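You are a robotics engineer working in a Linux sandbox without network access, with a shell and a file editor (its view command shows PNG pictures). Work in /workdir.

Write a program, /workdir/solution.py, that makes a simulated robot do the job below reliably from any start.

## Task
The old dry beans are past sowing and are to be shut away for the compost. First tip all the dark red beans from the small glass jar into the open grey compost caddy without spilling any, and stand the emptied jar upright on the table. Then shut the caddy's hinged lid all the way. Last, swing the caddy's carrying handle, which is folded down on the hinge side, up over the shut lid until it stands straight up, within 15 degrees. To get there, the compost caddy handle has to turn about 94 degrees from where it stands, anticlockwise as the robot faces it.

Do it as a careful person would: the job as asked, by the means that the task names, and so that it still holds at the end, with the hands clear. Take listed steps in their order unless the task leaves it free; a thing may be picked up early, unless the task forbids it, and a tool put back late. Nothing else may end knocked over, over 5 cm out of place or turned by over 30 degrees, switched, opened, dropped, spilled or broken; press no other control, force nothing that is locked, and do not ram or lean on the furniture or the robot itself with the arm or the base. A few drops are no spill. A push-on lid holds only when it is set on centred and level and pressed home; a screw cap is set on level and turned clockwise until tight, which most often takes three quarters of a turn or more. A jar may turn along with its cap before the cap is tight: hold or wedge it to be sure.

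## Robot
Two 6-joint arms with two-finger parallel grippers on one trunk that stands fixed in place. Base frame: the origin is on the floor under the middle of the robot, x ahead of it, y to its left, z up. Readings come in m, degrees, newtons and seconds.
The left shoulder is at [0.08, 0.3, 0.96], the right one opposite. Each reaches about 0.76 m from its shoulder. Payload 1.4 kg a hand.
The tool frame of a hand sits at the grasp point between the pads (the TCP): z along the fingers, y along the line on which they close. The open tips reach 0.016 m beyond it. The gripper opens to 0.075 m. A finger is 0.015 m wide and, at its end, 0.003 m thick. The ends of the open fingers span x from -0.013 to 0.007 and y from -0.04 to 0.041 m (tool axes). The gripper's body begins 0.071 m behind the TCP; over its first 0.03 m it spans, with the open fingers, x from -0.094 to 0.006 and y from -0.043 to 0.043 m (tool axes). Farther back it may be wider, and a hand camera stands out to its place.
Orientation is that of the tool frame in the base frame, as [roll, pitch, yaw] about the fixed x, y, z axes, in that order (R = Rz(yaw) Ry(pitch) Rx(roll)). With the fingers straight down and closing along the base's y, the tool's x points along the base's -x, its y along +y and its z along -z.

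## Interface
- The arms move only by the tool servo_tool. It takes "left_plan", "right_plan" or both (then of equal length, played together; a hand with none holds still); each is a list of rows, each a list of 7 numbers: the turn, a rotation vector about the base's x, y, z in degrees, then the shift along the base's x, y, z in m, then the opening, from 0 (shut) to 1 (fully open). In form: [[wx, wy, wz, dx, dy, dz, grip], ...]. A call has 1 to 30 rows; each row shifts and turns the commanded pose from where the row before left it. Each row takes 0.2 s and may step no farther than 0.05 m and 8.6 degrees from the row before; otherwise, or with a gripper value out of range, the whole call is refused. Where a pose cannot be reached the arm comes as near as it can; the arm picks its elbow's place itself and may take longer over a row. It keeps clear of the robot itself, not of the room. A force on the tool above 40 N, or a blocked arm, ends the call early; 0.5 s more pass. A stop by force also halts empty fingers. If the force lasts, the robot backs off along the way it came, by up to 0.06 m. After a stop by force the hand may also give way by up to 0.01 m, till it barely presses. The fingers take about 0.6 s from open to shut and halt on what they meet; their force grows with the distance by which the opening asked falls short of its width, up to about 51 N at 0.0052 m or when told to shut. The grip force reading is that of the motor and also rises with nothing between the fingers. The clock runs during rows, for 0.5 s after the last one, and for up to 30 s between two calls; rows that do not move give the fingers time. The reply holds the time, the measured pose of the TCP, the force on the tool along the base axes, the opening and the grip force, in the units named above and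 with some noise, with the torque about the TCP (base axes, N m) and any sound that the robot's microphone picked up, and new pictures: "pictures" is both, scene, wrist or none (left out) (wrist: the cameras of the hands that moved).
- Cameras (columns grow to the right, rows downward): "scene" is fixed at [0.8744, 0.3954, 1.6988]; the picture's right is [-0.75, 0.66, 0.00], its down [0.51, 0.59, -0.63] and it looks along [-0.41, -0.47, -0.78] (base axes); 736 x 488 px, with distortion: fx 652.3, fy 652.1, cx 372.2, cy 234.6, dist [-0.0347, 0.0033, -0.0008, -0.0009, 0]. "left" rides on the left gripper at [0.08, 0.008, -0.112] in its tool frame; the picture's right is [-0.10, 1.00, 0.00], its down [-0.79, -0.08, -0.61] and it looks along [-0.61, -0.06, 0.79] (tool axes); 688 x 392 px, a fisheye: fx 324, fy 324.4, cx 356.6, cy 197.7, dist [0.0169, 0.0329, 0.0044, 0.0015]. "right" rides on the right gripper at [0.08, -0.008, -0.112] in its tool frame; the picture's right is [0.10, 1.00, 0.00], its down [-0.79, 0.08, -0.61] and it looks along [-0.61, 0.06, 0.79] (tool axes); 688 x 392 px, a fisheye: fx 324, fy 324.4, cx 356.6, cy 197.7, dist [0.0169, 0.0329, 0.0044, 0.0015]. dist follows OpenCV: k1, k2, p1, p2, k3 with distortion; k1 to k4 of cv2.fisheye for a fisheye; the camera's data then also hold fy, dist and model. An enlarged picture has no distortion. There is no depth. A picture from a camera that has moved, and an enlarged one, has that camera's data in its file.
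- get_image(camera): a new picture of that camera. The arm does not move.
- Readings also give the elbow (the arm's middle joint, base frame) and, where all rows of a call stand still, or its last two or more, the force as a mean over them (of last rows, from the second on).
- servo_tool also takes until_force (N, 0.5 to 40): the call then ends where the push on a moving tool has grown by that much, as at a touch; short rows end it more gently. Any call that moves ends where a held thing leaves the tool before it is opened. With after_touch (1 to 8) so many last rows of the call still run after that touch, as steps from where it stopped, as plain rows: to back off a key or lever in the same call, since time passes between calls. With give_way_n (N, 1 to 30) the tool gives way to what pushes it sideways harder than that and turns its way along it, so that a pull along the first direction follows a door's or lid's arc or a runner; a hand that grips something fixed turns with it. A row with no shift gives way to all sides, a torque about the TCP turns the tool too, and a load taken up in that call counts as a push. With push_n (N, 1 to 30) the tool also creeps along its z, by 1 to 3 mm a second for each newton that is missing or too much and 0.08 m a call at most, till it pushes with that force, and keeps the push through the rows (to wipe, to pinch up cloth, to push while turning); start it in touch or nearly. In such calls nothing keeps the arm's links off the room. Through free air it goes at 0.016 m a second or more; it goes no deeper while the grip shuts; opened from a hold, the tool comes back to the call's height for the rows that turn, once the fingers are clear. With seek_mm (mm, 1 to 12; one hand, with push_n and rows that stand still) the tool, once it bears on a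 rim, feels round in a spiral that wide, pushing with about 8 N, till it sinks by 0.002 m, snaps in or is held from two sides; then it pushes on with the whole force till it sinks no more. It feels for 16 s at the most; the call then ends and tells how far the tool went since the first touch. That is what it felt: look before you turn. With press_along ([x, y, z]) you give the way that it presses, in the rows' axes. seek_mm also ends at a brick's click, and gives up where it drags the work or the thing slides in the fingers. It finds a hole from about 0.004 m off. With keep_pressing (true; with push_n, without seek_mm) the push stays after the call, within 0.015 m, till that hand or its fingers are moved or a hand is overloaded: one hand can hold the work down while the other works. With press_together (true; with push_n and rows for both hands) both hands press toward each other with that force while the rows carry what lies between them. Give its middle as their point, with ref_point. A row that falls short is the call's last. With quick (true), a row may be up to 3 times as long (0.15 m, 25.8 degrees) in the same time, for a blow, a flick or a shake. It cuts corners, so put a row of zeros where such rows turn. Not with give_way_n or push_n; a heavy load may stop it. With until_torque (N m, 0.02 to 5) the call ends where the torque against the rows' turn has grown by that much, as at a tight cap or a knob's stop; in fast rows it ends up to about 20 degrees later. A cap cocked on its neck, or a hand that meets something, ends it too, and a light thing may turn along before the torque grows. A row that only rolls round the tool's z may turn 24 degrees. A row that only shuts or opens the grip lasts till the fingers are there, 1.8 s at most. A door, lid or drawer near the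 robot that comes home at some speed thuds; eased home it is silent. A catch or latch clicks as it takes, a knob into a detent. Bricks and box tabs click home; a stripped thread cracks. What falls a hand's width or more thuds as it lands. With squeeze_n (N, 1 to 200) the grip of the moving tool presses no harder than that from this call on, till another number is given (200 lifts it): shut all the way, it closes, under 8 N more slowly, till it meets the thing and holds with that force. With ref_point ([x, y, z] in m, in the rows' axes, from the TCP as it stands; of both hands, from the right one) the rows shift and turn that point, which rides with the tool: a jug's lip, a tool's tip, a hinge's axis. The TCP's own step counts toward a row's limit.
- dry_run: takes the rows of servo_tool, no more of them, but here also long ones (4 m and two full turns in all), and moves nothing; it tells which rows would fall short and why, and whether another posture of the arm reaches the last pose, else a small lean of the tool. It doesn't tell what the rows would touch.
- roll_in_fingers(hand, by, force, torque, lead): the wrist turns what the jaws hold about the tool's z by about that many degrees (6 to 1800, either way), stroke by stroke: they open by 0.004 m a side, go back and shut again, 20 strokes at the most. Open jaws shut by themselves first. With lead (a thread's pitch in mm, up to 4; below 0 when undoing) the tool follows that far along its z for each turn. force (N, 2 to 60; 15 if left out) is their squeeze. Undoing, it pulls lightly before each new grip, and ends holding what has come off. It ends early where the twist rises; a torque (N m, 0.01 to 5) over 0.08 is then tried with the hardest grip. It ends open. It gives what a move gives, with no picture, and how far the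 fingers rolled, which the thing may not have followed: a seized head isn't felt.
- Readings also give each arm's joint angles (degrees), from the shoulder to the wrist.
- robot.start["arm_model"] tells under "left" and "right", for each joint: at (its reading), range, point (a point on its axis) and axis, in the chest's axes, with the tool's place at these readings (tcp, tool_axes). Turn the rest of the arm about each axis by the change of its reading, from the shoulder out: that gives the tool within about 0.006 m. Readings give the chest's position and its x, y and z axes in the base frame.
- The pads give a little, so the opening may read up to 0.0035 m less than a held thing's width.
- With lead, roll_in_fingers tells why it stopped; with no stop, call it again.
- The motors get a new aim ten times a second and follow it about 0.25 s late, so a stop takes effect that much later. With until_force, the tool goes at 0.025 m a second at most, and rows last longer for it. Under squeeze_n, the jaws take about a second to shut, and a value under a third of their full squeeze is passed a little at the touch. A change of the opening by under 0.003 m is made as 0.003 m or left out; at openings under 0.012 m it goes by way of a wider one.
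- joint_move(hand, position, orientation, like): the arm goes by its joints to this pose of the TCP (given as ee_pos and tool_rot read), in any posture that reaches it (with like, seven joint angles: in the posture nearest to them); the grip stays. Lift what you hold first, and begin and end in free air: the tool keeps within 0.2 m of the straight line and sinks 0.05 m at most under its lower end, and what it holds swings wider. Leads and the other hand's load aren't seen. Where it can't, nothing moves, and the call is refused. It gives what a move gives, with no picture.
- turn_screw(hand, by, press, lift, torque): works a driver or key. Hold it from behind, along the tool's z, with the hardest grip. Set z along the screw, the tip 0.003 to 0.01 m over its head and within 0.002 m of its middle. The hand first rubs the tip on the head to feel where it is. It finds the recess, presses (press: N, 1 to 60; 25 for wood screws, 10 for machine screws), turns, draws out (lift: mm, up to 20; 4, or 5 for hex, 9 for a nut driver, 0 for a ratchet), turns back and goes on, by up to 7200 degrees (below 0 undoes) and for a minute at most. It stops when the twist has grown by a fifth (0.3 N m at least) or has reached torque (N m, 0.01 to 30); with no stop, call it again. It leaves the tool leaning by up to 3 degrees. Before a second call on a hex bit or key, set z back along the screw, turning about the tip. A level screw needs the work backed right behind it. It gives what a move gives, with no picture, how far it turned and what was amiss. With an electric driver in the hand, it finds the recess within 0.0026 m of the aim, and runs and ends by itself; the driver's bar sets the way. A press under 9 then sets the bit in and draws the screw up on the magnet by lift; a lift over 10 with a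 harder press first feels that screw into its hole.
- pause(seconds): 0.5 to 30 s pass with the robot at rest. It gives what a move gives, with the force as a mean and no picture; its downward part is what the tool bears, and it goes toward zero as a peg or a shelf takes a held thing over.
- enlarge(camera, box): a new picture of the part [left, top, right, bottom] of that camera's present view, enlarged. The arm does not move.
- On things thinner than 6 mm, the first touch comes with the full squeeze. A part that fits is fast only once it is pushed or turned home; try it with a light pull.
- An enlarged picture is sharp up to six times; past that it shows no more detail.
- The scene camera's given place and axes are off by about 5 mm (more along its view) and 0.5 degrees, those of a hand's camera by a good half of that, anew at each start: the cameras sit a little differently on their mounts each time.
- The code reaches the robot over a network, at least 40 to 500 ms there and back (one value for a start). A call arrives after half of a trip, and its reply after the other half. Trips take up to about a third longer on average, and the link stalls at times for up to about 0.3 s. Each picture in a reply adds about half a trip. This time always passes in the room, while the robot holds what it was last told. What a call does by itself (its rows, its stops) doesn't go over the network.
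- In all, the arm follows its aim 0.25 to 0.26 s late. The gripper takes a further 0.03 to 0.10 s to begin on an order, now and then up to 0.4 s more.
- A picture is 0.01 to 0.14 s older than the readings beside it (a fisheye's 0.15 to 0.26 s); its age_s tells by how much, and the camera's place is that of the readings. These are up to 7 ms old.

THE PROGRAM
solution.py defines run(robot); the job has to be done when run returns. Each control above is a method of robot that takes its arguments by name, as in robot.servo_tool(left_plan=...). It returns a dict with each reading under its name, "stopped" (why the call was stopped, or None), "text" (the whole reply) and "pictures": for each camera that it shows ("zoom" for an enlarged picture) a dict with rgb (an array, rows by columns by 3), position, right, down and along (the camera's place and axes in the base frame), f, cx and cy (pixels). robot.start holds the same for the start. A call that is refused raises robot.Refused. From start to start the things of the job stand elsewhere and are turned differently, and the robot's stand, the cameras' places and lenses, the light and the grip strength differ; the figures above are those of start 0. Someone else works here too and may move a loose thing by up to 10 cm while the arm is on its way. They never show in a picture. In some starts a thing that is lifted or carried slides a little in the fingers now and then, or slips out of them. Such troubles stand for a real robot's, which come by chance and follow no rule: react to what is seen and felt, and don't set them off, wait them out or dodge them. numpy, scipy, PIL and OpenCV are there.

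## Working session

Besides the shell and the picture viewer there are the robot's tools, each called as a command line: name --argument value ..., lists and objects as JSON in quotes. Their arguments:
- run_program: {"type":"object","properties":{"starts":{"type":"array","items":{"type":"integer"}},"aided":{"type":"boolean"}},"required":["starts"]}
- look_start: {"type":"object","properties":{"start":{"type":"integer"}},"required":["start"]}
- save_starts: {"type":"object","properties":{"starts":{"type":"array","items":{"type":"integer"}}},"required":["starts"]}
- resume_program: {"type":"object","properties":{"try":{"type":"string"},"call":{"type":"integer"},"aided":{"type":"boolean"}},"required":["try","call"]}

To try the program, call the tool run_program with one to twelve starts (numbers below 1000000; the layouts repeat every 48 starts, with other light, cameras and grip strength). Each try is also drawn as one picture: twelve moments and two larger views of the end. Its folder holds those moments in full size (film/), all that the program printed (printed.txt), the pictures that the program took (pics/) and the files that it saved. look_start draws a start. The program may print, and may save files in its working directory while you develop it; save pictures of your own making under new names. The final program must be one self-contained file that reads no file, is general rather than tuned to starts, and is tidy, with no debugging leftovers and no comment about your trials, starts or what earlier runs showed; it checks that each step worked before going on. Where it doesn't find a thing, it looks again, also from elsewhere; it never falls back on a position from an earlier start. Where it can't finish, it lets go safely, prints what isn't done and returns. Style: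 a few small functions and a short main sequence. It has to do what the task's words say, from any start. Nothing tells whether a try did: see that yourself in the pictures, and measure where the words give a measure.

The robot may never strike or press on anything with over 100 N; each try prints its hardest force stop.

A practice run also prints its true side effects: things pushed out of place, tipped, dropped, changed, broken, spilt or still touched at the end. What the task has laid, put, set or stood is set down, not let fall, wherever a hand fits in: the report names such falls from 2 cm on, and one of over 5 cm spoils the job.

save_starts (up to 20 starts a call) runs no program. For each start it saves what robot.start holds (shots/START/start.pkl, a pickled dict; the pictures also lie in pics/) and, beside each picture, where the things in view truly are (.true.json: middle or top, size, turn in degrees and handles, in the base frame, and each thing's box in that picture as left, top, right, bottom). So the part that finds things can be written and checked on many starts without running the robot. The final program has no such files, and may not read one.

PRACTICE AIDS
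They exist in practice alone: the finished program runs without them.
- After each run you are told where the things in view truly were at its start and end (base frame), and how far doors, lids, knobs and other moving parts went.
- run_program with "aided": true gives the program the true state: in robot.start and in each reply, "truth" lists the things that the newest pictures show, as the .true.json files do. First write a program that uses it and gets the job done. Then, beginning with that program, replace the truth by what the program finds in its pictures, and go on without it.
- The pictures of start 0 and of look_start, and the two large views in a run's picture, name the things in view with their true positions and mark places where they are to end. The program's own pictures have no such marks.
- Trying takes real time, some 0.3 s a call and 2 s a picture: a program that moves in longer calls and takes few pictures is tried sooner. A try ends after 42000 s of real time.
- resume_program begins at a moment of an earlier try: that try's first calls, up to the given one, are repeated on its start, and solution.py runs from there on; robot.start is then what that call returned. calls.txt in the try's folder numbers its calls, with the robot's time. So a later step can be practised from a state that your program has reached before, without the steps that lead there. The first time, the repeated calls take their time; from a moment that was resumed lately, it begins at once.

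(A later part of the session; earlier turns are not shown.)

```bash
cd /workdir/dev; cat src/c_plan.py
```

```text
from a_base import *


# ---------------------------------------------------------------- planning

def short(value, wanted, scale):
    """A cost that is about 1 at the wanted value, fades above it and climbs below it."""
    return 2 * np.logaddexp(0, (wanted - value) / scale) ** 2


def gaps(hand, q, shape, solids, touched=()):
    """The arm's distance from each solid; the fingertips don't count for the touched ones."""
    centres, radii = arm_balls(hand, q, shape)
    firsts = [0] * len(solids) + [TIPS] * len(touched)
    return np.stack([(distance(centres[..., first:, :], solid) - radii[first:]).min(-1)
                     for solid, first in zip([*solids, *touched], firsts)], -1)


def strain(hand, poses, shape, solids, touched=(), clear=0.02):
    """The cost of taking the tool through poses (plans x steps): joint ends, reach, jumps and near misses.

    A nearly straight elbow costs too, as the joints' friction then reads as a great force on the tool.
    """
    q, slack = solve(hand, poses)
    cost = short(joint_room(q), rad(0.5), rad(1)) + short(slack, 0, 0.002) + 0.2 * short(slack, 0.012, 0.006)
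    cost += short(gaps(hand, q, shape, solids, touched), clear, 0.008).sum(-1)
    jumps = np.abs(np.diff(q, axis=-2)).max((-1, -2), initial=0)
    return (cost.max(-1) + cost.mean(-1)) / 2 + short(-jumps, -rad(50), rad(8))


def tilt_of(jar):
    return np.arccos(np.clip(jar[..., 2, 2], -1, 1))


def plan_route(hand, start, goal, shape, solids, jar=None):
    """Postures that lead round the solids and high over the table, a held jar never tilting far."""
    t, ends = np.linspace(0, 1, 28)[:, None], np.array([start, goal])
    bulge = 4 * t * (1 - t)

    def path(v):
        return start + (goal - start) * t + bulge * (v[..., None, :6] * (1 - t) + v[..., None, 6:] * t)

    def overtilt(q):
        if jar is None:
            return np.zeros(q.shape[:-1])
        allowed = np.maximum(np.linspace(*tilt_of(tool_at(hand, ends) @ jar), len(t)), rad(48))
        return np.maximum(tilt_of(tool_at(hand, q) @ jar) - allowed, 0)

    def cost(v):
        q = path(v)
        gap = gaps(hand, q, shape, [table_top(), *solids])
        steps = short(gap[..., 1:], 0.03, 0.012).sum(-1) + short(gap[..., 0], 0.1 * np.sqrt(bulge[:, 0]), 0.015)
        steps += 40 * np.maximum(-joint_room(q), 0) + 0.3 * short(q[..., 2], rad(45), rad(6)) + 1000 * np.maximum(0.008 - gap, 0).sum(-1)
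        return (steps + (overtilt(q) / rad(4)) ** 2).mean(-1) + 0.5 * (v**2).sum(-1)

    at_start, at_goal = gaps(hand, ends, shape, solids)
    needed = np.minimum(at_start - 0.005, np.clip(at_goal - 0.005, -0.004, 0.015))
    for chains in (1, 4, 8):
        q = path(search(cost, [-1.2] * 12, [1.2] * 12, chains=chains, rounds=30, seeds=30)[0])
        if (gaps(hand, q, shape, solids) > needed).all() and overtilt(q).max() < rad(8) and joint_room(q).min() > min(joint_room(ends).min(), 0) - rad(3):
            return q
    raise Hitch("there is no clear way for the arm")


def backed(pose, back):
    """The tool pose drawn back from a grip on the jar, on a line that slopes up a little."""
    level = unit(pose[..., :3, 2] * [1, 1, 0])
    return frame(np.asarray(back)[..., None] * (0.2 * UP - level)) @ pose


def side_grip(yaw, pitch, height, depth):
    """The tool's pose in the jar's frame."""
    return turn(UP, yaw) @ shift(depth, 0, height) @ turn(Y, pitch) @ LEVEL


def plan_grasp(hand, jar, solids):
    """A grip from the side, and its cost."""
    def cost(v):
        poses = backed((jar @ side_grip(*v.T))[:, None], np.array([0.1, 0.05, 0]))
        q = posture(hand, poses[:, -1])
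        low = short(gaps(hand, q, hand_balls(OPEN), [table_top(jar[2, 3])])[:, 0], 0.01, 0.004)
        odd = (((v[:, 1:] - [rad(24), 0.062, 0]) / [rad(6), 0.01, 0.006]) ** 2).sum(-1) + q[:, 4] ** 2
        return strain(hand, poses, hand_balls(OPEN), solids) + low + odd

    v, cost = search(cost, [-2.5, rad(14), 0.05, -0.026], [2.5, rad(35), 0.076, 0.004], chains=2)
    return side_grip(*v), cost


def plan_rest(hand, jar, held, solids):
    """The nearest pose to this one at which the hand, holding the jar so, has room to stand it and draw back."""
    def pose(v):
        return shift(v[..., 0], v[..., 1]) @ jar @ turn(UP, v[..., 2])

    def cost(v):
        tool = (pose(v) @ inverse(held))[:, None]
        return (strain(hand, tool, hand_balls(OPEN, held), solids) + strain(hand, backed(tool, [0.09]), hand_balls(OPEN), solids)
                + np.abs(v) @ [400, 400, 30])

    return pose(search(cost, [-0.12, -0.12, -0.8], [0.12, 0.12, 0.8], chains=2, rounds=25)[0])


def jar_tipped(lip, heading, tilt, side):
    """The jar's pose when it tips that way over a lip, which lies at the angle side round its rim."""
    return frame(lip) @ turn(UP, heading) @ turn(Y, tilt) @ shift(-JAR_R, 0, -JAR_H) @ turn(UP, -side)


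def landing_room(caddy, lip, heading, tilt):
    """How far inside the caddy's opening the beans fall, slow and fast ones from both edges of the stream."""
    spout = (turn(UP, heading) @ turn(Y, tilt))[..., None, :3, :3]
    edge, fast = np.array([[-1, 0], [1, 0], [-1, 1], [1, 1]]).T[..., None]
    sideways, speed = edge * spout[..., 1], fast * np.interp(tilt, rad([70, 112]), [0.2, 0.55])[..., None, None]
    start, velocity = lip[..., None, :] + 0.018 * sideways, speed * spout[..., 2] + 0.1 * sideways
    drop = np.maximum(start[..., 2] - TABLE - RIM, 0)
    time = (velocity[..., 2] + np.sqrt(velocity[..., 2] ** 2 + 2 * 9.8 * drop)) / 9.8
    return -distance(start + velocity * time[..., None], slab(caddy, (0.085, 0.098, 9), 0.025)).max(-1)


def plan_pour(hand, caddy, jar, solids, least_tilt):
    """The poses through which the jar (held at a pose in the tool frame) is tipped over the caddy, and their cost.

    A knot is the lip's place over the rim's middle (3), the hand's bearing, the side of the jar that the
    beans leave by, which is to lie between the fingers, and the tilt. The steepest knot is the hardest to
    reach, so it is found first, and the way to it is worked out backward from there.
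    """
    out = caddy[:3, 3] - BASE[hand]
    shape, tool = hand_balls(2 * JAR_R, jar), inverse(jar)

    def spout(knots):
        heading = np.arctan2(out[1], out[0]) + knots[..., 3] + knots[..., 4]
        return caddy[:3, 3] + RIM * UP + knots[..., :3], heading, knots[..., 5], knots[..., 4]

    def leg(a, b, count=4):
        knots = np.linspace(a, b, count, axis=-2)
        lip, heading, tilt, side = spout(knots)
        spill = short(landing_room(caddy, lip, heading, tilt), np.interp(tilt, rad([68, 90]), [-0.01, 0.034]), 0.008)
        spill += (side / np.interp(tilt, rad([80, 105]), rad([110, 56]))) ** 6 + 4 * knots[..., 2]
        swing = ((a - b) ** 2) @ [10, 10, 3, 0.3, 0.3, 0]
        return strain(hand, jar_tipped(lip, heading, tilt, side) @ tool, shape, solids, clear=0.026) + spill.mean(-1) + swing

    def refine(knots, k, neighbours, reach):
        box = reach * np.array([0.07, 0.07, 0.13, 1, 0.8, 0])
        knots[k], _ = search(lambda v: sum(leg(v, knots[n]) for n in neighbours), knots[k] - box, knots[k] + box,
                             chains=2, rounds=20, seeds=150)

    def shallow(knots):
        return ((POUR_BEST - knots[..., 5]) / rad(16)) ** 2

    plans = []
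    for sign in (1, -1) * 4:
        if len(plans) > 1 and min(price for price, _ in plans) < 1.5:
            break
        ends = np.sort(sign * np.array([[0.3, 0], [2, 1.4]]), axis=0)
        last, _ = search(lambda v: leg(v, v, 1) + shallow(v), [-0.07, -0.07, 0.03, *ends[0], least_tilt],
                         [0.07, 0.07, 0.2, *ends[1], POUR_BEST], chains=6, rounds=50)
        knots = np.tile(last, (5, 1))
        knots[:, 5] = np.r_[POUR_FROM, rad([85, 98, 112]), last[5]]
        for k in (3, 2, 1, 0):
            knots[k, :5] = knots[k + 1, :5]
            refine(knots, k, [k + 1], 1)
        for k in (1, 2, 3, 4, 2, 1, 0):
            refine(knots, k, [n for n in (k - 1, k + 1) if 0 <= n < 5], 0.6)
        plans.append((leg(knots[:-1], knots[1:]).max() + shallow(last), knots))
    price, knots = min(plans, key=lambda plan: plan[0])
    return jar_tipped(*spout(resample(knots, np.linspace(0, 4, 17)))), price


def fingertips_on(hand, lid, along, across, yaw, pitch, roll):
    """The tool's pose with its fingertips on the outside of the lid; yaw counts from the arm's outward line."""
    tip = (lid @ shift(-along, across, 0.015))[..., :3, 3]
    out = tip - BASE[hand]
    return frame(tip) @ turn(UP, np.arctan2(out[..., 1], out[..., 0]) + yaw) @ turn(Y, pitch) @ LEVEL @ turn(UP, roll) @ shift(z=-0.012)


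def plan_nudge(hand, caddy, solids):
    """Tool poses that push the lid from behind until it sinks by its own weight, and their cost."""
    def poses(v, count):
        share = np.linspace(0, 1, count)
        angles = np.interp(share, [0, 1], [LID_OPEN + rad(15), rad(45)])
        first, last = v[..., None, :5], v[..., None, 5:]
        return fingertips_on(hand, lid_frame(caddy, angles), *np.moveaxis(first + (last - first) * share[:, None], -1, 0)), angles

    def cost(v):
        path, angles = poses(v, 7)
        aside = 200 * ((v[:, [0, 5]] - 0.14) ** 2).sum(-1) + 100 * (v[:, [1, 6]] ** 2).sum(-1)
        swing = 0.2 * ((v[:, 2:5] - v[:, 7:]) ** 2).sum(-1)
        return strain(hand, path, hand_balls(0), solids, lid_solids(caddy, angles, 0.06)) + aside + swing

    v, price = search(cost, [0.1, -0.07, -1.6, -0.3, -2] * 2, [0.16, 0.07, 1.6, 1.5, 2] * 2, chains=3)
    return poses(v, 12)[0], price


def plan_press(hand, caddy, solids):
    """The tool's pose in which the arm presses on the lid's catch most stiffly, and its cost."""
    def pose(v):
        return fingertips_on(hand, lid_frame(caddy, 0), *v.T)

    def cost(v):
        path = shift(z=np.array([0.04, 0])) @ pose(v)[:, None]
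        soft = 8 * give(hand, posture(hand, path[:, 1])) / v[:, 0] ** 2
        return strain(hand, path, hand_balls(0), solids, lid_solids(caddy, 0)) + soft + 400 * v[:, 1] ** 2

    v, price = search(cost, [0.11, -0.04, -1.5, 0.4, -2], [0.157, 0.04, 1.5, 1.7, 2], chains=2, rounds=30)
    return pose(v), price


def plan_look(hand, near, target, span, solids):
    """A posture close to the near one in which the hand's camera looks down on the target from a span away."""
    def cost(v):
        pose = tool_at(hand, near + v)
        way = place(inverse(pose), target[None])[:, 0] - CAMERA
        askew = 30 * (1 - unit(way) @ GAZE) + 100 * (np.linalg.norm(way, axis=-1) - span) ** 2
        low = short(place(pose, CAMERA[None])[:, 0, 2] - target[2], 0.16, 0.04)
        return strain(hand, pose[:, None], hand_balls(OPEN), solids + [table_top()], clear=0.035) + askew + low + (v**2).sum(-1)

    return near + search(cost, [-0.9] * 6, [0.9] * 6, chains=2, rounds=25)[0]


def fork_fit(forks):
    """For tool poses in the handle's frame: how far the pushing finger reaches past the strap, and the strap's play."""
    outline, sides = resample(PAD, np.linspace(0, 3, 19)), np.array([1, -1])[:, None, None]
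    across = np.sign(forks[..., 0, 1])[..., None, None, None] * Y * FORK / 2
    pads = place(forks[..., None, :, :], outline + sides * across)
    outside = distance(pads, slab(turn(Y, np.pi / 2), (HANDLE_R, HANDLE_W, 9), HANDLE_BEND))
    play = (sides * pads)[..., 0] - STRAP[0] + 2 * np.maximum(np.abs(outside) - 0.003, 0)
    return np.minimum(outside.max(-1), -outside.min(-1))[..., 0], play.min(-1).sum(-1)


def plan_swing(hand, caddy, angle, solids):
    """Tool poses, in the caddy's frame, that have the strap between the fingers from that angle to upright, and their cost."""
    def forks(v, count):
        share = np.linspace(0, 1, count)
        u, flip, depth, twist0, twist1, lean0, lean1 = v.T[..., None]
        return (shift(z=-0.015 * share**2) @ strap(u) @ turn(Y, twist0 + (twist1 - twist0) * share)
                @ turn(X, lean0 + (lean1 - lean0) * share) @ turn(UP, np.copysign(np.pi / 2, flip)) @ shift(z=depth))

    def cost(v):
        angles, back = np.linspace(angle, SWING_TO, 7), shift(z=np.array([-0.07, -0.02, 0]))
        path, (overlap, play) = handle_frame(caddy, angles) @ forks(v, 7), fork_fit(forks(v, 7))
        palm = gaps(hand, posture(hand, path), PALM, body_solids(caddy) + handle_solids(caddy, angles))
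        price = strain(hand, path, hand_balls(FORK), solids, clear=0.012)
        price += short(overlap.min(-1), 0.01, 0.003) + short(play.min(-1), 0.002, 0.004)
        price += short(palm[:, 0, 0], 0.035, 0.012) + short(palm[..., 1], 0.012, 0.008).mean(-1)
        for end in (0, -1):
            price += strain(hand, path[:, end, None] @ back, hand_balls(WIDE), solids, clear=0.012) / 2
        return price + ((v[:, 2] - 0.012) / 0.012) ** 2 + 0.6 * (v[:, 3:5] ** 4).sum(-1) + 0.3 * (v[:, 3:] ** 2).sum(-1)

    v, price = search(cost, [-0.135, -1, 0, -1.3, -1.3, -1, -1], [0.135, 1, 0.03, 1.3, 1.3, 1, 1], chains=6, rounds=36)
    return handle_frame(frame(), np.linspace(angle, SWING_TO, 16)) @ forks(v, 16), price
```

```bash
cd /workdir/dev; cat src/d_motion.py
```

```text
from b_vision import *
from c_plan import *


# ---------------------------------------------------------------- moving

class Arm:
    """One arm. Its goal is the posture wanted; its aim lies off that by what the soft joints give."""

    def __init__(self, robot, hand):
        self.robot, self.hand, self.reply = robot, hand, robot.start
        self.goal = self.aim = self.posture
        self.trim, self.load, self.opening, self.jar, self.clicked = 0, 0.0, OPEN, None, False

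    @property
    def pose(self):
        axes = Rotation.from_euler("xyz", self.reply[self.hand + "_tool_rot"], degrees=True).as_matrix()
        return frame(self.reply[self.hand + "_ee_pos"], axes)

    @property
    def posture(self):
        return posture(self.hand, self.pose)

    @property
    def target(self):
        return tool_at(self.hand, self.goal)

    @property
    def width(self):
        return self.reply[self.hand + "_gripper_width"]

    @property
    def shape(self):
        return hand_balls(self.width, self.jar)

    @property
    def has_lost_jar(self):
        return self.jar is not None and self.width < 0.05

    def send(self, rows, **options):
        rows = [[*map(float, step), self.opening / OPEN] for step in rows]
        self.reply = self.robot.servo_tool(**{self.hand + "_plan": rows}, **options)
        self.clicked |= "click" in self.reply["text"]
        trouble = self.reply["stopped"] or "out of reach" in self.reply["text"] and "fell short of a pose"
        if trouble:
            self.goal, self.aim, self.trim = self.posture, self.posture, 0
            raise Hitch(f"the {self.hand} arm {trouble}")

    def follow(self, path, pace=1.0):
        """Go through these postures, easing in and out."""
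        self.goal, path = path[-1], resample([self.goal, *path], np.linspace(0, len(path), 4 * len(path) + 4))
        aims = np.vstack([self.aim, np.clip(path + self.load * levers(self.hand, path)[..., 2] / STIFFNESS + self.trim, LOW, HIGH)])
        poses = tool_at(self.hand, aims)
        sizes = [max(np.linalg.norm(step[:3]) / 7, np.linalg.norm(step[3:]) / 0.04, 1e-6) for step in map(row, poses, poses[1:])]
        run = np.r_[0, np.cumsum(sizes)]
        t = np.linspace(0, 1, int(1.5 * run[-1] / pace) + 3)
        poses = tool_at(self.hand, resample(aims, np.interp(run[-1] * t * t * (3 - 2 * t), run, np.arange(len(run)))))
        rows = list(map(row, poses, poses[1:]))
        for part in np.array_split(rows, -(-len(rows) // 30)):
            self.send(part)
        self.aim = aims[-1]
        if self.has_lost_jar:
            raise Hitch("the jar has slipped out of the fingers")

    def glide(self, pose, pace=0.4):
        """Go to a pose in a straight line."""
        start = self.target
        steps = np.outer(np.linspace(0.2, 1, 5), row(start, pose))
        axes = Rotation.from_rotvec(steps[:, :3], degrees=True).as_matrix() @ start[:3, :3]
        self.follow(posture(self.hand, frame(start[:3, 3] + steps[:, 3:], axes)), pace)

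    def travel(self, goal, solids, pace=1.0):
        """Go to a posture round the solids."""
        self.trim = 0
        self.follow(plan_route(self.hand, self.goal, goal, self.shape, solids, self.jar), pace)

    def settle(self, within=0.003):
        """Trim the aim until friction and sag no longer keep the tool from its goal."""
        for gain in (0.8, 1.0, 1.0, 1.2, 1.2, 1.2):
            if apart(self.pose, self.target) < within:
                return
            mend = steer(self.hand, self.goal, (self.target - self.pose)[:3, 3])
            self.trim = np.clip(self.trim + gain * mend, -0.06, 0.06)
            self.follow([self.goal])
        if apart(self.pose, self.target) > within + 0.008:
            self.relax()
            raise Hitch(f"something holds the {self.hand} arm back")

    def relax(self):
        """Stop pushing on whatever the tool touches."""
        self.goal, self.trim = self.posture, 0
        self.follow([self.goal])

    def grip(self, opening, squeeze=200):
        self.opening = opening
        self.send(np.zeros((3, 6)), squeeze_n=squeeze)

    def park(self, solids):
        if np.abs(self.goal - PARK[self.hand]).max() < 0.01:
            return
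        self.travel(PARK[self.hand], solids)
        angles = Rotation.from_matrix(self.target[:3, :3]).as_euler("xyz", degrees=True)
        self.reply = self.robot.joint_move(hand=self.hand, position=self.target[:3, 3].tolist(), orientation=angles.tolist())


class Scene:
    """The robot's arms, and what it knows of the caddy and the jar."""

    def __init__(self, robot):
        self.robot, self.arms = robot, [Arm(robot, hand) for hand in BASE]
        self.caddy = self.jar = None
        self.lid, self.handle, self.pours, self.emptied = LID_OPEN, HANDLE_DOWN, 0, False

    @property
    def carrier(self):
        return next((arm for arm in self.arms if arm.jar is not None), None)

    def solids(self, lid=True, handle=True, jar=True):
        solids = []
        if self.caddy is not None:
            solids += body_solids(self.caddy) + lid * lid_solids(self.caddy, self.lid) + handle * handle_solids(self.caddy, self.handle)
        if jar and self.jar is not None and not self.carrier:
            solids += jar_solids(self.jar)
        return solids + TRUNK + PLANTS

    def view(self, camera="scene", picture=None):
        picture = picture or self.robot.get_image(camera=camera)["pictures"][camera]
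        return View(picture, [arm_balls(arm.hand, arm.posture, hand_balls(arm.width)) for arm in self.arms])

    def close_up(self, view, centre, radius):
        u, v = view.project(centre)
        half = radius * view.pixels_per_metre(centre)
        rows, columns = view.light.shape
        box = np.clip([u - 1.5 * half, v - half, u + 1.5 * half, v + half], 0, [columns, rows] * 2)
        return self.view(picture=self.robot.enlarge(camera="scene", box=box.astype(int).tolist())["pictures"]["zoom"])

    def update(self, view, things):
        """Bring these things ("caddy", "jar") up to date from a view; return those that are still to be found.

        The caddy can hide the jar, so a jar that has been seen counts as found until a hand misses it.
        """
        missing = set(things)
        if "caddy" in things:
            handle, yaws = self.handle, rad(np.arange(0, 360, 10))
            if not self.lid:  # Shut, it looks the same from the front and from the back.
                handle, yaws = None, np.arctan2(self.caddy[1, 0], self.caddy[0, 0]) + rad(np.arange(-50, 60, 10))
            found = [] if self.caddy is None else [fit_caddy(view, self.caddy, self.lid, handle)]
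            if not found or found[0][1] < 0.45:
                found.append(spot_caddy(view, self.lid, handle, yaws))
            pose, score = max(found, key=lambda one: one[1])
            if score > 0.35:
                self.caddy = pose
                missing.remove("caddy")
        if "jar" in things:
            pose = spot_jar(view, self.solids(handle=False, jar=False))
            self.jar = self.jar if pose is None else pose
            if self.jar is not None:
                missing.remove("jar")
        return missing

    def confirm(self, *things):
        """Look again, and object if one of the things has been moved."""
        before = [getattr(self, name) for name in things]
        self.update(self.view(), things)
        for name, pose in zip(things, before):
            if apart(pose, getattr(self, name)) > 0.015:
                raise Hitch(f"the {name} has moved")

    def locate(self, *things):
        """Find the things: from the scene camera, then with the arms out of its way, then through each hand."""
        missing = self.update(self.view(), things)
        if missing and not self.carrier:
            self.park()
            missing = self.update(self.view(), missing)
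            for bearing, lookout, (arm, inward) in product(rad([10, -25, 40]), LOOKOUTS, zip(self.arms[::-1], (1, -1))):
                goal = np.r_[inward * bearing, lookout]
                if missing and gaps(arm.hand, goal, arm.shape, self.solids()).min() > 0.04:
                    arm.travel(goal, self.solids())
                    missing = self.update(self.view(arm.hand), missing)
                    arm.park(self.solids())
        if missing:
            raise Hitch("no camera shows the " + " and the ".join(missing))

    def park(self, but=None):
        for arm in self.arms:
            if arm is not but:
                arm.park(self.solids())

    def cheapest(self, plan):
        """The arm for which plan(hand) costs least, and that plan; the other arm makes way."""
        arm, (poses, cost) = min(((arm, plan(arm.hand)) for arm in self.arms), key=lambda pair: pair[1][1])
        if cost > 60:
            raise Hitch("neither arm reaches there")
        self.park(but=arm)
        return arm, poses


# ---------------------------------------------------------------- the jar

def sight_jar(scene, view, guess, slack):
    """Where the standing jar is, as a hand's own camera sees it; without its beans it shows less clearly."""
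    pose, score = fit_jar(view, guess, scene.solids(handle=False, jar=False), [slack, slack, 0.025], [0.06, 0.06, 0])
    if score < (0.33 if scene.pours else 0.55):
        raise Hitch("the jar doesn't stand where the hand expects it")
    return frame(place(pose, 0.06 * UP[None])[0] - 0.06 * UP)


def between_pads(jar):
    """A jar's pose in the tool frame, lined up as the pads hold it, with its x pointing away from the hand."""
    middle, axis = place(jar, 0.06 * UP[None])[0] * [1, 0, 1], unit(jar[:3, 2] * [1, 0, 1])
    return frame(middle - 0.06 * axis, np.array([np.cross(Y, axis), Y, axis]).T)


def sight_held_jar(arm, view):
    """Note how the jar now sits in the fingers."""
    pose, score = fit_jar(view, arm.pose @ arm.jar, [], [0.012, 0.006, 0.015], [0.03, 0.2, 0])
    if score > 0.5:
        arm.jar = between_pads(inverse(arm.pose) @ pose)


def face_jar(scene):
    """Bring an open hand to where it looks down at the jar; return the arm."""
    arm, hold = scene.cheapest(lambda hand: plan_grasp(hand, scene.jar, scene.solids(jar=False)))
    near = posture(arm.hand, shift(z=0.07) @ backed(scene.jar @ hold, 0.15) @ turn(Y, rad(25)))
    arm.grip(OPEN)
    arm.travel(plan_look(arm.hand, near, scene.jar[:3, 3] + 0.03 * UP, 0.31, scene.solids()), scene.solids())
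    return arm


def find_jar(scene):
    """Face the jar and see where it stands by now; return the arm and the jar's pose for that hand."""
    scene.locate("caddy", "jar")
    arm = face_jar(scene)
    scene.confirm("caddy", "jar")
    guess, scene.jar = scene.jar, scene.jar if scene.pours else None
    jar = sight_jar(scene, scene.view(arm.hand), guess, 0.04 if scene.pours else 0.12)
    scene.jar = standing(*jar[:2, 3])
    return arm, jar


def take_jar(scene):
    """Close a hand on the jar, steering by its camera, and lift it just off the table; return the arm."""
    arm, jar = find_jar(scene)
    hold, _ = plan_grasp(arm.hand, jar, scene.solids(jar=False))
    arm.travel(posture(arm.hand, backed(jar @ hold, 0.1)), scene.solids(), pace=0.7)
    try:
        for back, slack in ((0.09, 0.03), (0.045, 0.015), (0, 0.008)):
            arm.glide(backed(jar @ hold, back))
            arm.settle()
            jar = sight_jar(scene, scene.view(arm.hand), jar, slack)
            if back > 0.05:
                hold, _ = plan_grasp(arm.hand, jar, scene.solids(jar=False))
        arm.glide(jar @ hold)
        arm.settle()
        arm.grip(0)
        if not 0.055 < arm.width < 0.071:
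            raise Hitch("the fingers have missed the jar")
        jar = sight_jar(scene, scene.view(arm.hand), jar, 0.008)
    except Hitch:
        let_go(arm)
        raise
    arm.jar = between_pads(inverse(arm.pose) @ jar)
    scene.jar, arm.load, arm.trim = arm.pose @ arm.jar, FULL_JAR, 0
    arm.glide(shift(z=0.02) @ backed(arm.pose, 0.004), pace=0.2)
    arm.settle(0.007)
    return arm


def let_go(arm):
    arm.jar, arm.load = None, 0.0
    arm.grip(OPEN)
    arm.glide(backed(arm.target, 0.09))
    arm.glide(shift(z=0.05) @ backed(arm.target, 0.02))


def set_down(scene, arm):
    """Lower the jar onto its place until the table bears it, and let go."""
    rock = scene.jar @ shift(JAR_R) @ turn(Y, rad(np.arange(0, 16))) @ shift(-JAR_R) @ inverse(arm.jar)
    clear = gaps(arm.hand, posture(arm.hand, rock), hand_balls(arm.width), [table_top(scene.jar[2, 3])])[:, 0]
    down = rock[np.argmax(clear >= min(0.004, clear.max()))]
    arm.glide(shift(z=0.02) @ down)
    arm.settle()
    arm.load = 0.0
    for depth in np.arange(0.003, 0.04, 0.006):
        height = arm.pose[2, 3]
        arm.glide(shift(z=-depth) @ down, pace=0.1)
        if height - arm.pose[2, 3] < 0.002:
            break
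    arm.relax()
    let_go(arm)


def pick_up(scene):
    """Lift the jar; one that only the fingertips reach is first stood nearer and taken again."""
    arm = take_jar(scene)
    if inverse(arm.jar)[0, 3] < -0.009:
        scene.jar = plan_rest(arm.hand, scene.jar, inverse(side_grip(0, rad(24), 0.062, 0.015)), scene.solids())
        set_down(scene, arm)
        arm = take_jar(scene)
    arm.glide(shift(z=0.03) @ backed(arm.target, 0.015))
    return arm


def sight_caddy(scene, arm, view, guess, slack):
    """The caddy's pose as the hand's own camera sees it."""
    held = [] if arm.jar is None else jar_solids(arm.pose @ arm.jar)
    pose, score = fit_near_caddy(view, guess, scene.lid, scene.handle, slack, held)
    if score < 0.7:
        pose, score = fit_near_caddy(view, pose, scene.lid, scene.handle, slack / 3, held)
    if score < 0.47:
        raise Hitch("the caddy doesn't stand where the hand expects it")
    return pose


def lined_up(caddy, seen, point):
    """The caddy's pose, shifted so that a point of it lies where it was seen."""
    return frame(place(seen, point[None])[0] - place(caddy, point[None])[0]) @ caddy


def pour(scene, arm):
    """Tip the jar over the caddy's opening, slowly, and right it again."""
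    sight_held_jar(arm, scene.view(arm.hand))
    jars, _ = plan_pour(arm.hand, scene.caddy, arm.jar, scene.solids(), POUR_TO + scene.pours * rad(4))
    arm.travel(posture(arm.hand, jars[0] @ inverse(arm.jar)), scene.solids(), pace=0.7)
    arm.settle(0.006)
    scene.confirm("caddy")
    view = scene.view(arm.hand)
    sight_held_jar(arm, view)
    caddy = lined_up(scene.caddy, sight_caddy(scene, arm, view, scene.caddy, 0.03), RIM * UP)
    path = posture(arm.hand, caddy @ inverse(scene.caddy) @ jars @ inverse(arm.jar))
    for part, pace in ((path[:5], 0.4), (path[5:11], 0.25), (path[11:], 0.15)):
        arm.follow(part, pace)
        arm.settle(0.006)
    scene.pours, scene.emptied, arm.load = scene.pours + 1, True, EMPTY_JAR
    arm.send(np.zeros((6, 6)))
    arm.follow(path[::-1], pace=0.6)


def put_back(scene, arm):
    """Stand the jar where it stood, or as near to there as there is room."""
    scene.jar = plan_rest(arm.hand, scene.jar, arm.jar, scene.solids())
    arm.travel(posture(arm.hand, shift(z=0.05) @ backed(scene.jar @ inverse(arm.jar), 0.02)), scene.solids(), pace=0.7)
    sight_held_jar(arm, scene.view(arm.hand))
    set_down(scene, arm)


def empty_jar(scene):
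    """Tip the beans into the caddy and put the jar back; then see that it stands there empty."""
    if not scene.emptied:
        pour(scene, scene.carrier or pick_up(scene))
    if scene.carrier:
        put_back(scene, scene.carrier)
    view = scene.view(face_jar(scene).hand)
    if bean_area(view, sight_jar(scene, view, scene.jar, 0.04)) > 3e-5:
        scene.emptied = False
        raise Hitch("there are beans left in the jar")


# ---------------------------------------------------------------- the lid and the handle

def nudge_lid(scene):
    scene.locate("caddy")
    arm, poses = scene.cheapest(lambda hand: plan_nudge(hand, scene.caddy, scene.solids(lid=False) + [table_top()]))
    path = posture(arm.hand, poses)
    arm.grip(0)
    arm.travel(path[0], scene.solids())
    scene.confirm("caddy")
    arm.follow(path[1:], pace=0.5)
    view = scene.view()
    scene.lid = max((0, LID_OPEN), key=lambda lid: fit_caddy(view, scene.caddy, lid, scene.handle)[1])
    if scene.lid:
        arm.follow(path[::-1], pace=0.5)
        raise Hitch("the lid hasn't come down")


def press_lid(scene):
    if any(arm.clicked for arm in scene.arms):
        return
    scene.locate("caddy")
    arm, pose = scene.cheapest(lambda hand: plan_press(hand, scene.caddy, scene.solids(lid=False) + [table_top()]))
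    arm.grip(0)
    arm.travel(posture(arm.hand, shift(z=0.04) @ pose), scene.solids())
    scene.confirm("caddy")
    arm.glide(pose, pace=0.2)
    touch = arm.goal
    for force in np.minimum([3, 6, 9, 12, 16, 21, 27, 34], 0.25 / give(arm.hand, touch)):
        if not arm.clicked:
            arm.load = -force
            with suppress(Hitch):  # A stretched arm counts as blocked under a few newtons.
                arm.follow([touch])
    arm.load = 0.0
    arm.glide(shift(z=0.05) @ pose)
    if not arm.clicked:
        raise Hitch("the lid's catch hasn't clicked")


def measure_handle(scene):
    view = scene.view()
    scene.update(view, ["caddy"])
    view = scene.close_up(view, scene.caddy[:3, 3] + 0.18 * UP, 0.2)
    scene.handle = handle_angle(view, fit_caddy(view, scene.caddy, scene.lid, None)[0])
    if scene.handle > rad(60):  # Fallen forward, it is raised just as from the other side.
        scene.caddy, scene.handle = scene.caddy @ turn(UP, np.pi), HANDLE_DOWN
    return scene.handle


def face_handle(scene, arm, fork):
    """Bring the open fingers up to the strap, steering by the hand's camera; return the caddy's pose for that hand."""
    arm.grip(WIDE)
    near = posture(arm.hand, scene.caddy @ fork @ shift(z=-0.07))
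    arm.travel(plan_look(arm.hand, near, scene.caddy[:3, 3] + 0.14 * UP, 0.36, scene.solids()), scene.solids())
    scene.confirm("caddy")
    seen = sight_caddy(scene, arm, scene.view(arm.hand), scene.caddy, 0.045)
    caddy = lined_up(scene.caddy, seen, fork[:3, 3])
    arm.travel(posture(arm.hand, caddy @ fork @ shift(z=-0.07)), displaced(scene.solids(), caddy @ inverse(scene.caddy)))
    seen = sight_caddy(scene, arm, scene.view(arm.hand), seen, 0.02)
    arm.glide(lined_up(scene.caddy, seen, fork[:3, 3]) @ fork @ shift(z=-0.04))
    arm.settle()
    return lined_up(scene.caddy, sight_caddy(scene, arm, scene.view(arm.hand), seen, 0.008), fork[:3, 3])


def swing_handle(scene, arm, caddy, swing):
    """Swing the handle up between fingers that don't pinch it, so that the arm's errors can't drag the caddy."""
    arm.glide(caddy @ swing[0], pace=0.25)
    with suppress(Hitch):  # The strap sliding between the closing fingers reads as a lost hold.
        arm.grip(FORK, squeeze=10)
    arm.trim, scene.handle = 0, 0
    arm.follow(posture(arm.hand, caddy @ swing[1:]), pace=0.4)
    for _ in range(3):
        arm.settle(0.005)
        if not rad(5) < abs(measure_handle(scene)) < rad(25):
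            break
        arm.follow([arm.goal + steer(arm.hand, arm.goal, scene.handle * HANDLE_R * caddy[:3, 0])], pace=0.3)


def handle_stands(scene):
    scene.park()
    return abs(measure_handle(scene)) < rad(9)


def raise_handle(scene):
    if scene.handle != HANDLE_DOWN and handle_stands(scene):
        return
    scene.park()
    scene.locate("caddy")
    arm, swing = scene.cheapest(lambda hand: plan_swing(hand, scene.caddy, scene.handle, scene.solids(handle=False) + [table_top()]))
    caddy = face_handle(scene, arm, swing[0])
    try:
        swing_handle(scene, arm, caddy, swing)
    finally:
        arm.grip(WIDE)
        arm.glide(arm.target @ shift(z=-0.07))
    if not handle_stands(scene):
        raise Hitch("the handle doesn't stand straight up")


# ---------------------------------------------------------------- the job

def clear_view(scene):
    scene.update(scene.view(picture=scene.robot.start["pictures"]["scene"]), ["caddy", "jar"])
    scene.park()


def withdraw(scene):
    if scene.carrier:
        put_back(scene, scene.carrier)
    scene.park()


def note_slip(scene):
    """If the jar has slipped out, expect it under the hand, and lift the fingers clear of it."""
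    arm = scene.carrier
    if arm and arm.has_lost_jar:
        scene.jar = standing(*(arm.pose @ arm.jar)[:2, 3])
        arm.jar, arm.load = None, 0.0
        arm.glide(shift(z=0.04) @ arm.target)


def persist(step, scene, patience=6):
    """Try a step until it works, but less often if the arm runs into something; say whether it did."""
    while patience > 0:
        try:
            note_slip(scene)
            step(scene)
            return True
        except (Hitch, scene.robot.Refused) as hitch:
            print(f"{step.__name__}: {hitch}")
            patience -= 2 if "force" in str(hitch) or "blocked" in str(hitch) else 1
    return False


STEPS = [(clear_view, "moving the arms out of the camera's way"),
         (empty_jar, "tipping all the beans into the caddy and standing the jar on the table"),
         (nudge_lid, "lowering the lid"), (press_lid, "pressing the lid shut"), (raise_handle, "standing the handle straight up")]


def run(robot):
    scene = Scene(robot)
    for done, (step, _) in enumerate(STEPS):
        if not persist(step, scene):
            print("Not done:", "; ".join(words for _, words in STEPS[done:]))
            break
    persist(withdraw, scene)
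```

```bash
cd /workdir/dev; cat pg.py; echo ------; cat dry.py; echo -----; cat sm.py; echo ----; cat tr.py; echo; cat ../runs/032_start139/log.txt | sed -n 1,80p | cut -c1-220
```

```text
"""during the pour: the model gap (true caddy, read arm) of each arm ball to the lid/body; pg.py RUN"""
from ov import *
np.set_printoptions(precision=0)
for run in sys.argv[1:]:
    d=glob.glob(f'/workdir/runs/{run}')[0]; C=pickle.load(open(d+'/calls.pkl','rb')); R=load(run)
    r=[r for r in R if r['held'] is not None and len(r['fits'])>1 and r['camera']!='scene'][-1]; t=tcad(r); jar=inverse(r['pose'])@r['held']; h=r['camera']
    seen=r['fits'][-1][1]; print(run,'view',r['n'],'seen-true',row(t,seen)[:3],(place(seen,RIM*UP[None])-place(t,RIM*UP[None]))*1e3,'lid top',(place(lid_frame(seen,LID_OPEN),-.19*X[None])-place(lid_frame(t,LID_OPEN),-.19*X[None]))*1e3)
    for c in C[r['n']-4:r['n']+9]:
        if c['kind']!='servo_tool': continue
        o=c['o']; P=frame(o[h+'_ee_pos'],Rotation.from_euler('xyz',o[h+'_tool_rot'],degrees=True).as_matrix()); q=posture(h,P); sh=hand_balls(.066,jar); cen,ra=arm_balls(h,q,sh)
        g=distance(cen,lid_solids(t,LID_OPEN)[0])-ra; k=g.argmin(); j=c['truth']['jar of bean seeds']
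        print(c['n'],'tilt',j.get('tilt'),'q',np.degrees(q),'lid gap %.0f'%(g[k]*1e3),'ball',k,(sh[k]*1e3 if k<len(sh) else 'arm'),'in lid',place(inverse(lid_frame(t,LID_OPEN)),cen[k][None])[0]*1e3,'jar read-true',((P@jar)[:3,3]+.043*(P@jar)[:3,2]-j['centre'])*1e3)
------
"""the whole program on a robot that does just as told, with eyes that see the truth but for an offset: dry.py seed move layouts..."""
import sys,pickle,time,numpy as np; sys.path.insert(0,'/workdir/dev')
import main as M
from main import *
L=pickle.load(open('/workdir/dev/layouts.pkl','rb'))
class Refused(Exception): pass
class Bot:
    Refused=Refused
    def __init__(s,l):
        s.p={h:tool_at(h,l['q'][h]) for h in BASE}; s.w={h:OPEN for h in BASE}; s.start=s.reply(); s.start['pictures']={'scene':1}; s.n=0; s.worst={}; s.elbow={}; s.rows=0
    def reply(s,text=''):
        o=dict(text=text,stopped=None)
        for h,p in s.p.items(): o.update({h+'_ee_pos':p[:3,3].copy(),h+'_tool_rot':Rotation.from_matrix(p[:3,:3]).as_euler('xyz',degrees=True),h+'_gripper_width':s.w[h]})
        return o
    def joint_move(s,**k): return s.reply()
    def servo_tool(s,**k):
        h='left' if 'left_plan' in k else 'right'; s.n+=1; arm=[a for a in S['scene'].arms if a.hand==h][0]; P=[]
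        for r in np.array(k[h+'_plan']):
            if np.linalg.norm(r[:3])>8.6 or np.linalg.norm(r[3:6])>.05: raise Refused('step')
            p=s.p[h]; s.p[h]=frame(p[:3,3]+r[3:6],Rotation.from_rotvec(r[:3],degrees=True).as_matrix()@p[:3,:3]); P.append(s.p[h]); s.rows+=1
        s.w[h]=r[6]*OPEN if r[6]>0 or S['step']!='empty_jar' else .066
        q=posture(h,np.array(P)); q=q-arm.load*levers(h,q)[...,2]/STIFFNESS; c=frame(S['off'])@S['caddy']; st=S['step']
        so={'body':body_solids(c),'table':[table_top(TABLE+S['off'][2])],'trunk':TRUNK,'plants':PLANTS}
        if st in('clear_view','empty_jar'): so['lid']=lid_solids(c,LID_OPEN)
        if st!='raise_handle': so['handle']=handle_solids(c,HANDLE_DOWN)
        if st in('nudge_lid','press_lid','raise_handle'): so['jar']=jar_solids(S['scene'].jar)
        if st=='press_lid': del so['body']
        for n,x in so.items():
            g=gaps(h,q,hand_balls(s.w[h],None if n=='table' else arm.jar),x).min(); key=st[:5]+':'+n; s.worst[key]=min(s.worst.get(key,9),g)
        s.elbow[st[:5]]=min(s.elbow.get(st[:5],999),np.degrees(q[:,2].min()))
        s.p[h]=s.p[h]
        o=s.reply('click' if arm.load<-8 else '')
        pose=tool_at(h,q[-1]); o[h+'_ee_pos']=pose[:3,3]; o[h+'_tool_rot']=Rotation.from_matrix(pose[:3,:3]).as_euler('xyz',degrees=True)
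        if st=='empty_jar' and arm.jar is not None and arm.load==0: o[h+'_ee_pos']=np.r_[pose[:2,3],max(pose[2,3],(S['scene'].jar@inverse(arm.jar))[2,3])]
        return o
S={}
def update(sc,view,things):
    if 'caddy' in things: sc.caddy=frame(S['err'])@S['caddy']
    if 'jar' in things and not sc.pours: sc.jar=frame(S['err'])@S['jar']
    return set()
M.Scene.update=update; M.Scene.view=lambda *a,**k:None
oi=M.Scene.__init__
def init(s,r): oi(s,r); S['scene']=s
M.Scene.__init__=init
M.sight_jar=lambda sc,v,g,sl: frame(S['jar'][:3,3]+S['off'])
M.sight_held_jar=lambda *a:None; M.bean_area=lambda *a:0
M.sight_caddy=lambda *a: frame(S['off'])@S['caddy']
M.fit_caddy=lambda v,c,lid,h:(c,1-lid)
def mh(sc): return sc.handle
M.measure_handle=mh
sd=M.set_down
def set_down(sc,arm):
    old=S['jar']; S['jar']=standing(*(sc.jar[:3,3]-S['off'])[:2]); S['log'].append('rest%.0f'%(apart(old,S['jar'])*1e3)); sd(sc,arm)
M.set_down=set_down
def hook(n):
    f=getattr(M,n)
    def g(h,*a):
        o=f(h,*a)
        if o[1]<60 or n=='plan_pour': S['log'].append('%s%s%.1f'%(n[5:7],h[0].upper(),o[1])+('/%.0f'%np.degrees(tilt_of(o[0][-1])) if n=='plan_pour' else '/%.0f'%(o[0][:2,3]@o[0][:2,2]/np.linalg.norm(o[0][:2,2])*1e3) if n=='plan_grasp' else ''))
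        return o
    setattr(M,n,g)
for n in('plan_grasp','plan_pour','plan_nudge','plan_press','plan_swing'): hook(n)
def step(f):
    def g(sc): S['step']=f.__name__; return f(sc)
    g.__name__=f.__name__; return g
M.STEPS[:]=[(step(f),w) for f,w in M.STEPS]
M.print=lambda *a:S['bad'].append(' '.join(a)[:70])
seed,move=int(sys.argv[1]),float(sys.argv[2])
for k in map(int,sys.argv[3:]):
    rng=np.random.default_rng(seed*100+k); l=L[k]; t=time.time(); c=standing(*l['caddy']); j=standing(*l['jar'])
    for _ in range(100*(move>0)):
        a=rng.uniform(0,6.3); j=shift(move*np.cos(a),move*np.sin(a))@standing(*l['jar'])
        if min(distance(j[None,:3,3]+[[0,0,.04]],s_)[0] for s_ in body_solids(c))>.09 and apart(j,standing(*BASE['right'][:2]))<.765: break
    S.update(caddy=c,jar=j,err=rng.normal(size=3)*[.008,.008,0],off=rng.normal(size=3)*[.007,.008,.008]+[.002,.005,.008],log=[],bad=[],step='clear_view')
    b=Bot(l); M.run(b)
    print('L%d'%k,' '.join(S['log']),'|',' '.join('%s%.0f'%(n,g*1e3) for n,g in b.worst.items() if g<(0.0 if 'table' in n or n=='raise:body' else .012)),'|',' '.join('%s%.0f'%x for x in b.elbow.items() if x[1]<35),'%.0fs'%(time.time()-t),*(['\n   BAD',S['bad'][:2],len(S['bad'])] if S['bad'] else []),flush=True)
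-----
"""one-screen digest of a batch: sm.py 026"""
import sys,pickle,glob,re,subprocess,numpy as np
for d in sorted(glob.glob(f'/workdir/runs/{sys.argv[1]}_start*'),key=lambda d:int(d.split('start')[-1])):
    s=int(d.split('start')[-1]); L=open(d+'/log.txt').read()
    f=lambda p:re.findall(p,L)
    mn=lambda v:min(map(float,v)) if v else -1
    res=[np.linalg.norm(np.array(x.split(),float)) for x in f(r'settle .*-> \[([^\]]*)\]')]
    print(f'## {s} (L{s%48}) jar{mn(f(r"sight_jar.* ([0-9.]+)\n")):.2f} cad{mn(f(r"sight_caddy.* ([0-9.]+)\n")):.2f} held{mn(f(r"held: .* ([0-9.]+)\n")):.2f}','pitch',f(r'held: pitch (\S+)'),'empty',f(r'empty_jar \d.* ([0-9.]+)\n'),'rest',f(r'plan_rest (.*)'),'beans',f(r'bean_area (\d+)'),'pour',f(r'plan_pour (\S+)'),'settle max %.0f'%max(res or [0]),'handle',[(a,b) for a,b in f(r'handle (\S+) \S+ true (\S+)')][1:],sep=' ')
    for x in f(r'(HITCH.*|Traceback.*)'): print('   ',x[:150])
    t=subprocess.run(['python','/workdir/dev/tr.py',d.split('/')[-1]],capture_output=True,text=True).stdout.strip().split('\n')
    t=[re.sub(r' +',' ',x.replace(' servo_tool','').replace('.','')) for x in t if x and (('caddy' in x) or max(abs(float(v)) for v in re.search(r'\[(.*?)\]',x).group(1).split()[:2])>3.5)]
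    if t: print('    moved:','; '.join(t))
----
import sys,pickle,glob,numpy as np
C=pickle.load(open(glob.glob(f'/workdir/runs/{sys.argv[1]}')[0]+'/calls.pkl','rb'))
last={}
for c in C:
    t=c['truth']; o=[]
    for n,k in (('jar of bean seeds','jar'),('compost caddy','caddy')):
        if n in t:
            p=np.array(t[n]['centre'])*1e3; y=t[n]['yaw']
            if k in last and (np.abs(p-last[k][0]).max()>2.5 or (k=='caddy' and abs(y-last[k][1])>1.5)) and (k=='caddy' or max(p[2],last[k][0][2])<790): o.append('%s %s turn %.0f'%(k,(p-last[k][0]).round(),y-last[k][1]))
            last[k]=(p,y)
    if o: print(c['n'],c['step'],c['kind'],*o)

  0.0 == clear_view call 0
  0.0 update None ['caddy', 'jar'] missing [] caddy [-6 -7  0  0] jar [-5 -6  0] scores [0.54, 0.54, 0.36, 0.36, 0.45, 0.23, 0.9]
  0.0 route left gap 50 table 131 0.6s
 11.2 route right gap 68 table 129 0.5s
 17.3 == empty_jar call 4
 17.3 update 5 ['caddy', 'jar'] missing [] caddy [-6 -7  0  0] jar [-5 -6  0] scores [0.55, 0.89]
 17.3 plan_grasp left 2101.7
 17.3 plan_grasp right 0.1
 19.8 grip right 0.075 -> 0.0749
 19.8 route right gap 68 table 157 1.2s
 25.2 update 8 ['caddy', 'jar'] missing [] caddy [-6 -7  0  0] jar [-5 -6  0] scores [0.56, 0.9]
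 25.2 sight_jar 9 moved [4 8 9] err [-2  2  9] inhand [-80  13 182] 0.89
 25.2 plan_grasp right 0.1
 25.2 route right gap 58 table 46 1.1s
 33.0    settle [ 1 -2  5] -> [ 0 -1  2] 1 [ 0.1  0.5 -0.1 -0.   0.   0. ]
 33.0 sight_jar 13 moved [ 5 -1 -1] err [4 1 8] inhand [-19  -1  96] 1.08
 33.0 plan_grasp right 0.1
 35.3    settle [0 1 2] -> [0 1 2] 0 [ 0.1  0.5 -0.1 -0.   0.   0. ]
 35.3 sight_jar 15 moved [-1 -1 -1] err [3 0 7] inhand [-5 -2 46] 1.16
 37.6    settle [0 0 2] -> [0 0 2] 0 [ 0.1  0.5 -0.1 -0.   0.   0. ]
 37.6 sight_jar 17 moved [-1  1 -1] err [2 0 6] inhand [6 0 2] 1.14
 40.0    settle [0 1 3] -> [0 0 1] 1 [ 0.1  0.7 -0.1 -0.   0.   0. ]
 41.4 grip right 0 -> 0.067
 41.4 sight_jar 21 moved [0 0 1] err [2 0 7] inhand [4 0 2] 1.14
 45.7    settle [ 1  0 -9] -> [ 1 -1 -1] 1 [ 0.  -1.   0.3  0.3  0.   0. ]
 47.2    held jar err [ 2  1 10] tilt 0 1 w 0.067
 47.2 held: pitch 24 h 65 d -1 1.16
 47.2 plan_pour 2.6 to 122 side [-71. -71. -56. -44. -47.] gap 36
 47.2 route right gap 38 table 39 0.4s
 73.2    settle [-1 -3 11] -> [ 1 -1 -1] 1 [ 0.2  0.6  0.2 -0.   0.   0. ]
 73.2    held jar err [ 0  1 12] tilt 66 62 w 0.0667
 73.2 update 29 ['caddy'] missing [] caddy [-6 -7  0  0] jar None scores [0.55]
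 73.2    held jar err [ 0  1 12] tilt 66 62 w 0.0667
 73.2 held: pitch 25 h 60 d -8 1.03
 73.2 sight_caddy 30 turn [ 3. -1. -0.] 0.70
 73.2    lined_up [ 34   5 -17] err [ 28  -2 -17   0]
 78.0    settle [-2  3 -2] -> [-2  3 -2] 0 [ 0.2  0.6  0.2 -0.   0.   0. ]
 90.6    settle [-2  8 17] -> [-1  0  1] 6 [ 0.4 -1.1  0.1  0.6  0.7 -0.2]
102.5    settle [-7  6 22] -> [ 0  0 -3] 2 [-0.2  0.8  1.   0.8  0.  -0.1]
111.8 plan_rest [0 0] -0
111.8 route right gap 16 table 40 1.6s
121.1    held jar err [10  2 11] tilt 1 1 w 0.0667
121.1 held: pitch 23 h 64 d -1 1.09
121.1 == set_down call 48
124.0    settle [1 1 6] -> [1 0 3] 1 [-0.   0.4  0.  -0.  -0.  -0. ]
130.1 == let_go call 53
131.4 grip right 0.075 -> 0.0749
136.0 plan_grasp left 2213.9
136.0 plan_grasp right 0.1
137.5 grip right 0.075 -> 0.0749
137.5 route right gap 83 table 92 0.5s
140.4 empty_jar 59 moved [0 5 1] err [0 4 8] inhand [-66   5 190] 0.65
140.4 bean_area 0 mm2
140.4 == nudge_lid call 59
140.4 update 60 ['caddy'] missing ['caddy'] caddy [ 11 -67   0   2] jar [ 0 -1  7] scores [0.08, 0.3, 0.29, 0.27, 0.26, 0.26, 0.2]
140.4 route right gap 68 table 169 0.5s
151.7 update 63 ['caddy'] missing ['caddy'] caddy [ 11 -67   0   2] jar [ 0 -1  7] scores [0.12, 0.32, 0.31, 0.27, 0.22, 0.27, 0.16]
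151.7 route right gap 68 table 253 0.8s
160.9 update 65 ['caddy'] missing ['caddy'] caddy [ 11 -67   0   2] jar [ 0 -1  7] scores [0.09, 0.28, 0.32, 0.25, 0.29, 0.22, 0.2]
160.9 route right gap 68 table 253 0.4s
170.6 route left gap 68 table 253 0.5s
175.2 update 69 ['caddy'] missing ['caddy'] caddy [ 11 -67   0   2] jar [ 0 -1  7] scores [0.17, 0.17, 0.16, 0.19, 0.19, 0.17, 0.13]
175.2 route left gap 68 table 253 0.8s
185.4 route right gap 68 table 253 0.4s
190.5 update 73 ['caddy'] missing ['caddy'] caddy [ 11 -67   0   2] jar [ 0 -1  7] scores [0.12, 0.17, 0.21, 0.21, 0.21, 0.23, 0.19]
190.5 route right gap 68 table 253 0.4s
201.2 route left gap 68 table 253 0.4s
206.4 update 77 ['caddy'] missing [] caddy [-1 -9  0  2] jar [ 0 -1  7] scores [0.16, 0.16, 0.2, 0.22, 0.19, 0.37, 0.15]
206.4 route left gap 68 table 253 0.6s
216.6 plan_nudge left 0.0
216.6 plan_nudge right 0.1
219.6 grip left 0 -> 0.0
219.6 route left gap 34 table 207 0.4s
224.6 update 82 ['caddy'] missing ['caddy'] caddy [-1 -9  0  2] jar [ 0 -1  7] scores [0.32, 0.32, 0.32, 0.27, 0.27, 0.27, 0.19]
232.8 == press_lid call 84
232.8 update 85 ['caddy'] missing [] caddy [-5 -6  0  0] jar [ 0 -1  7] scores [0.5]
232.8 plan_press left 6.8
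232.8 plan_press right 7.5
235.4 grip left 0 -> 0.0
235.4 route left gap 38 table 240 0.4s
```

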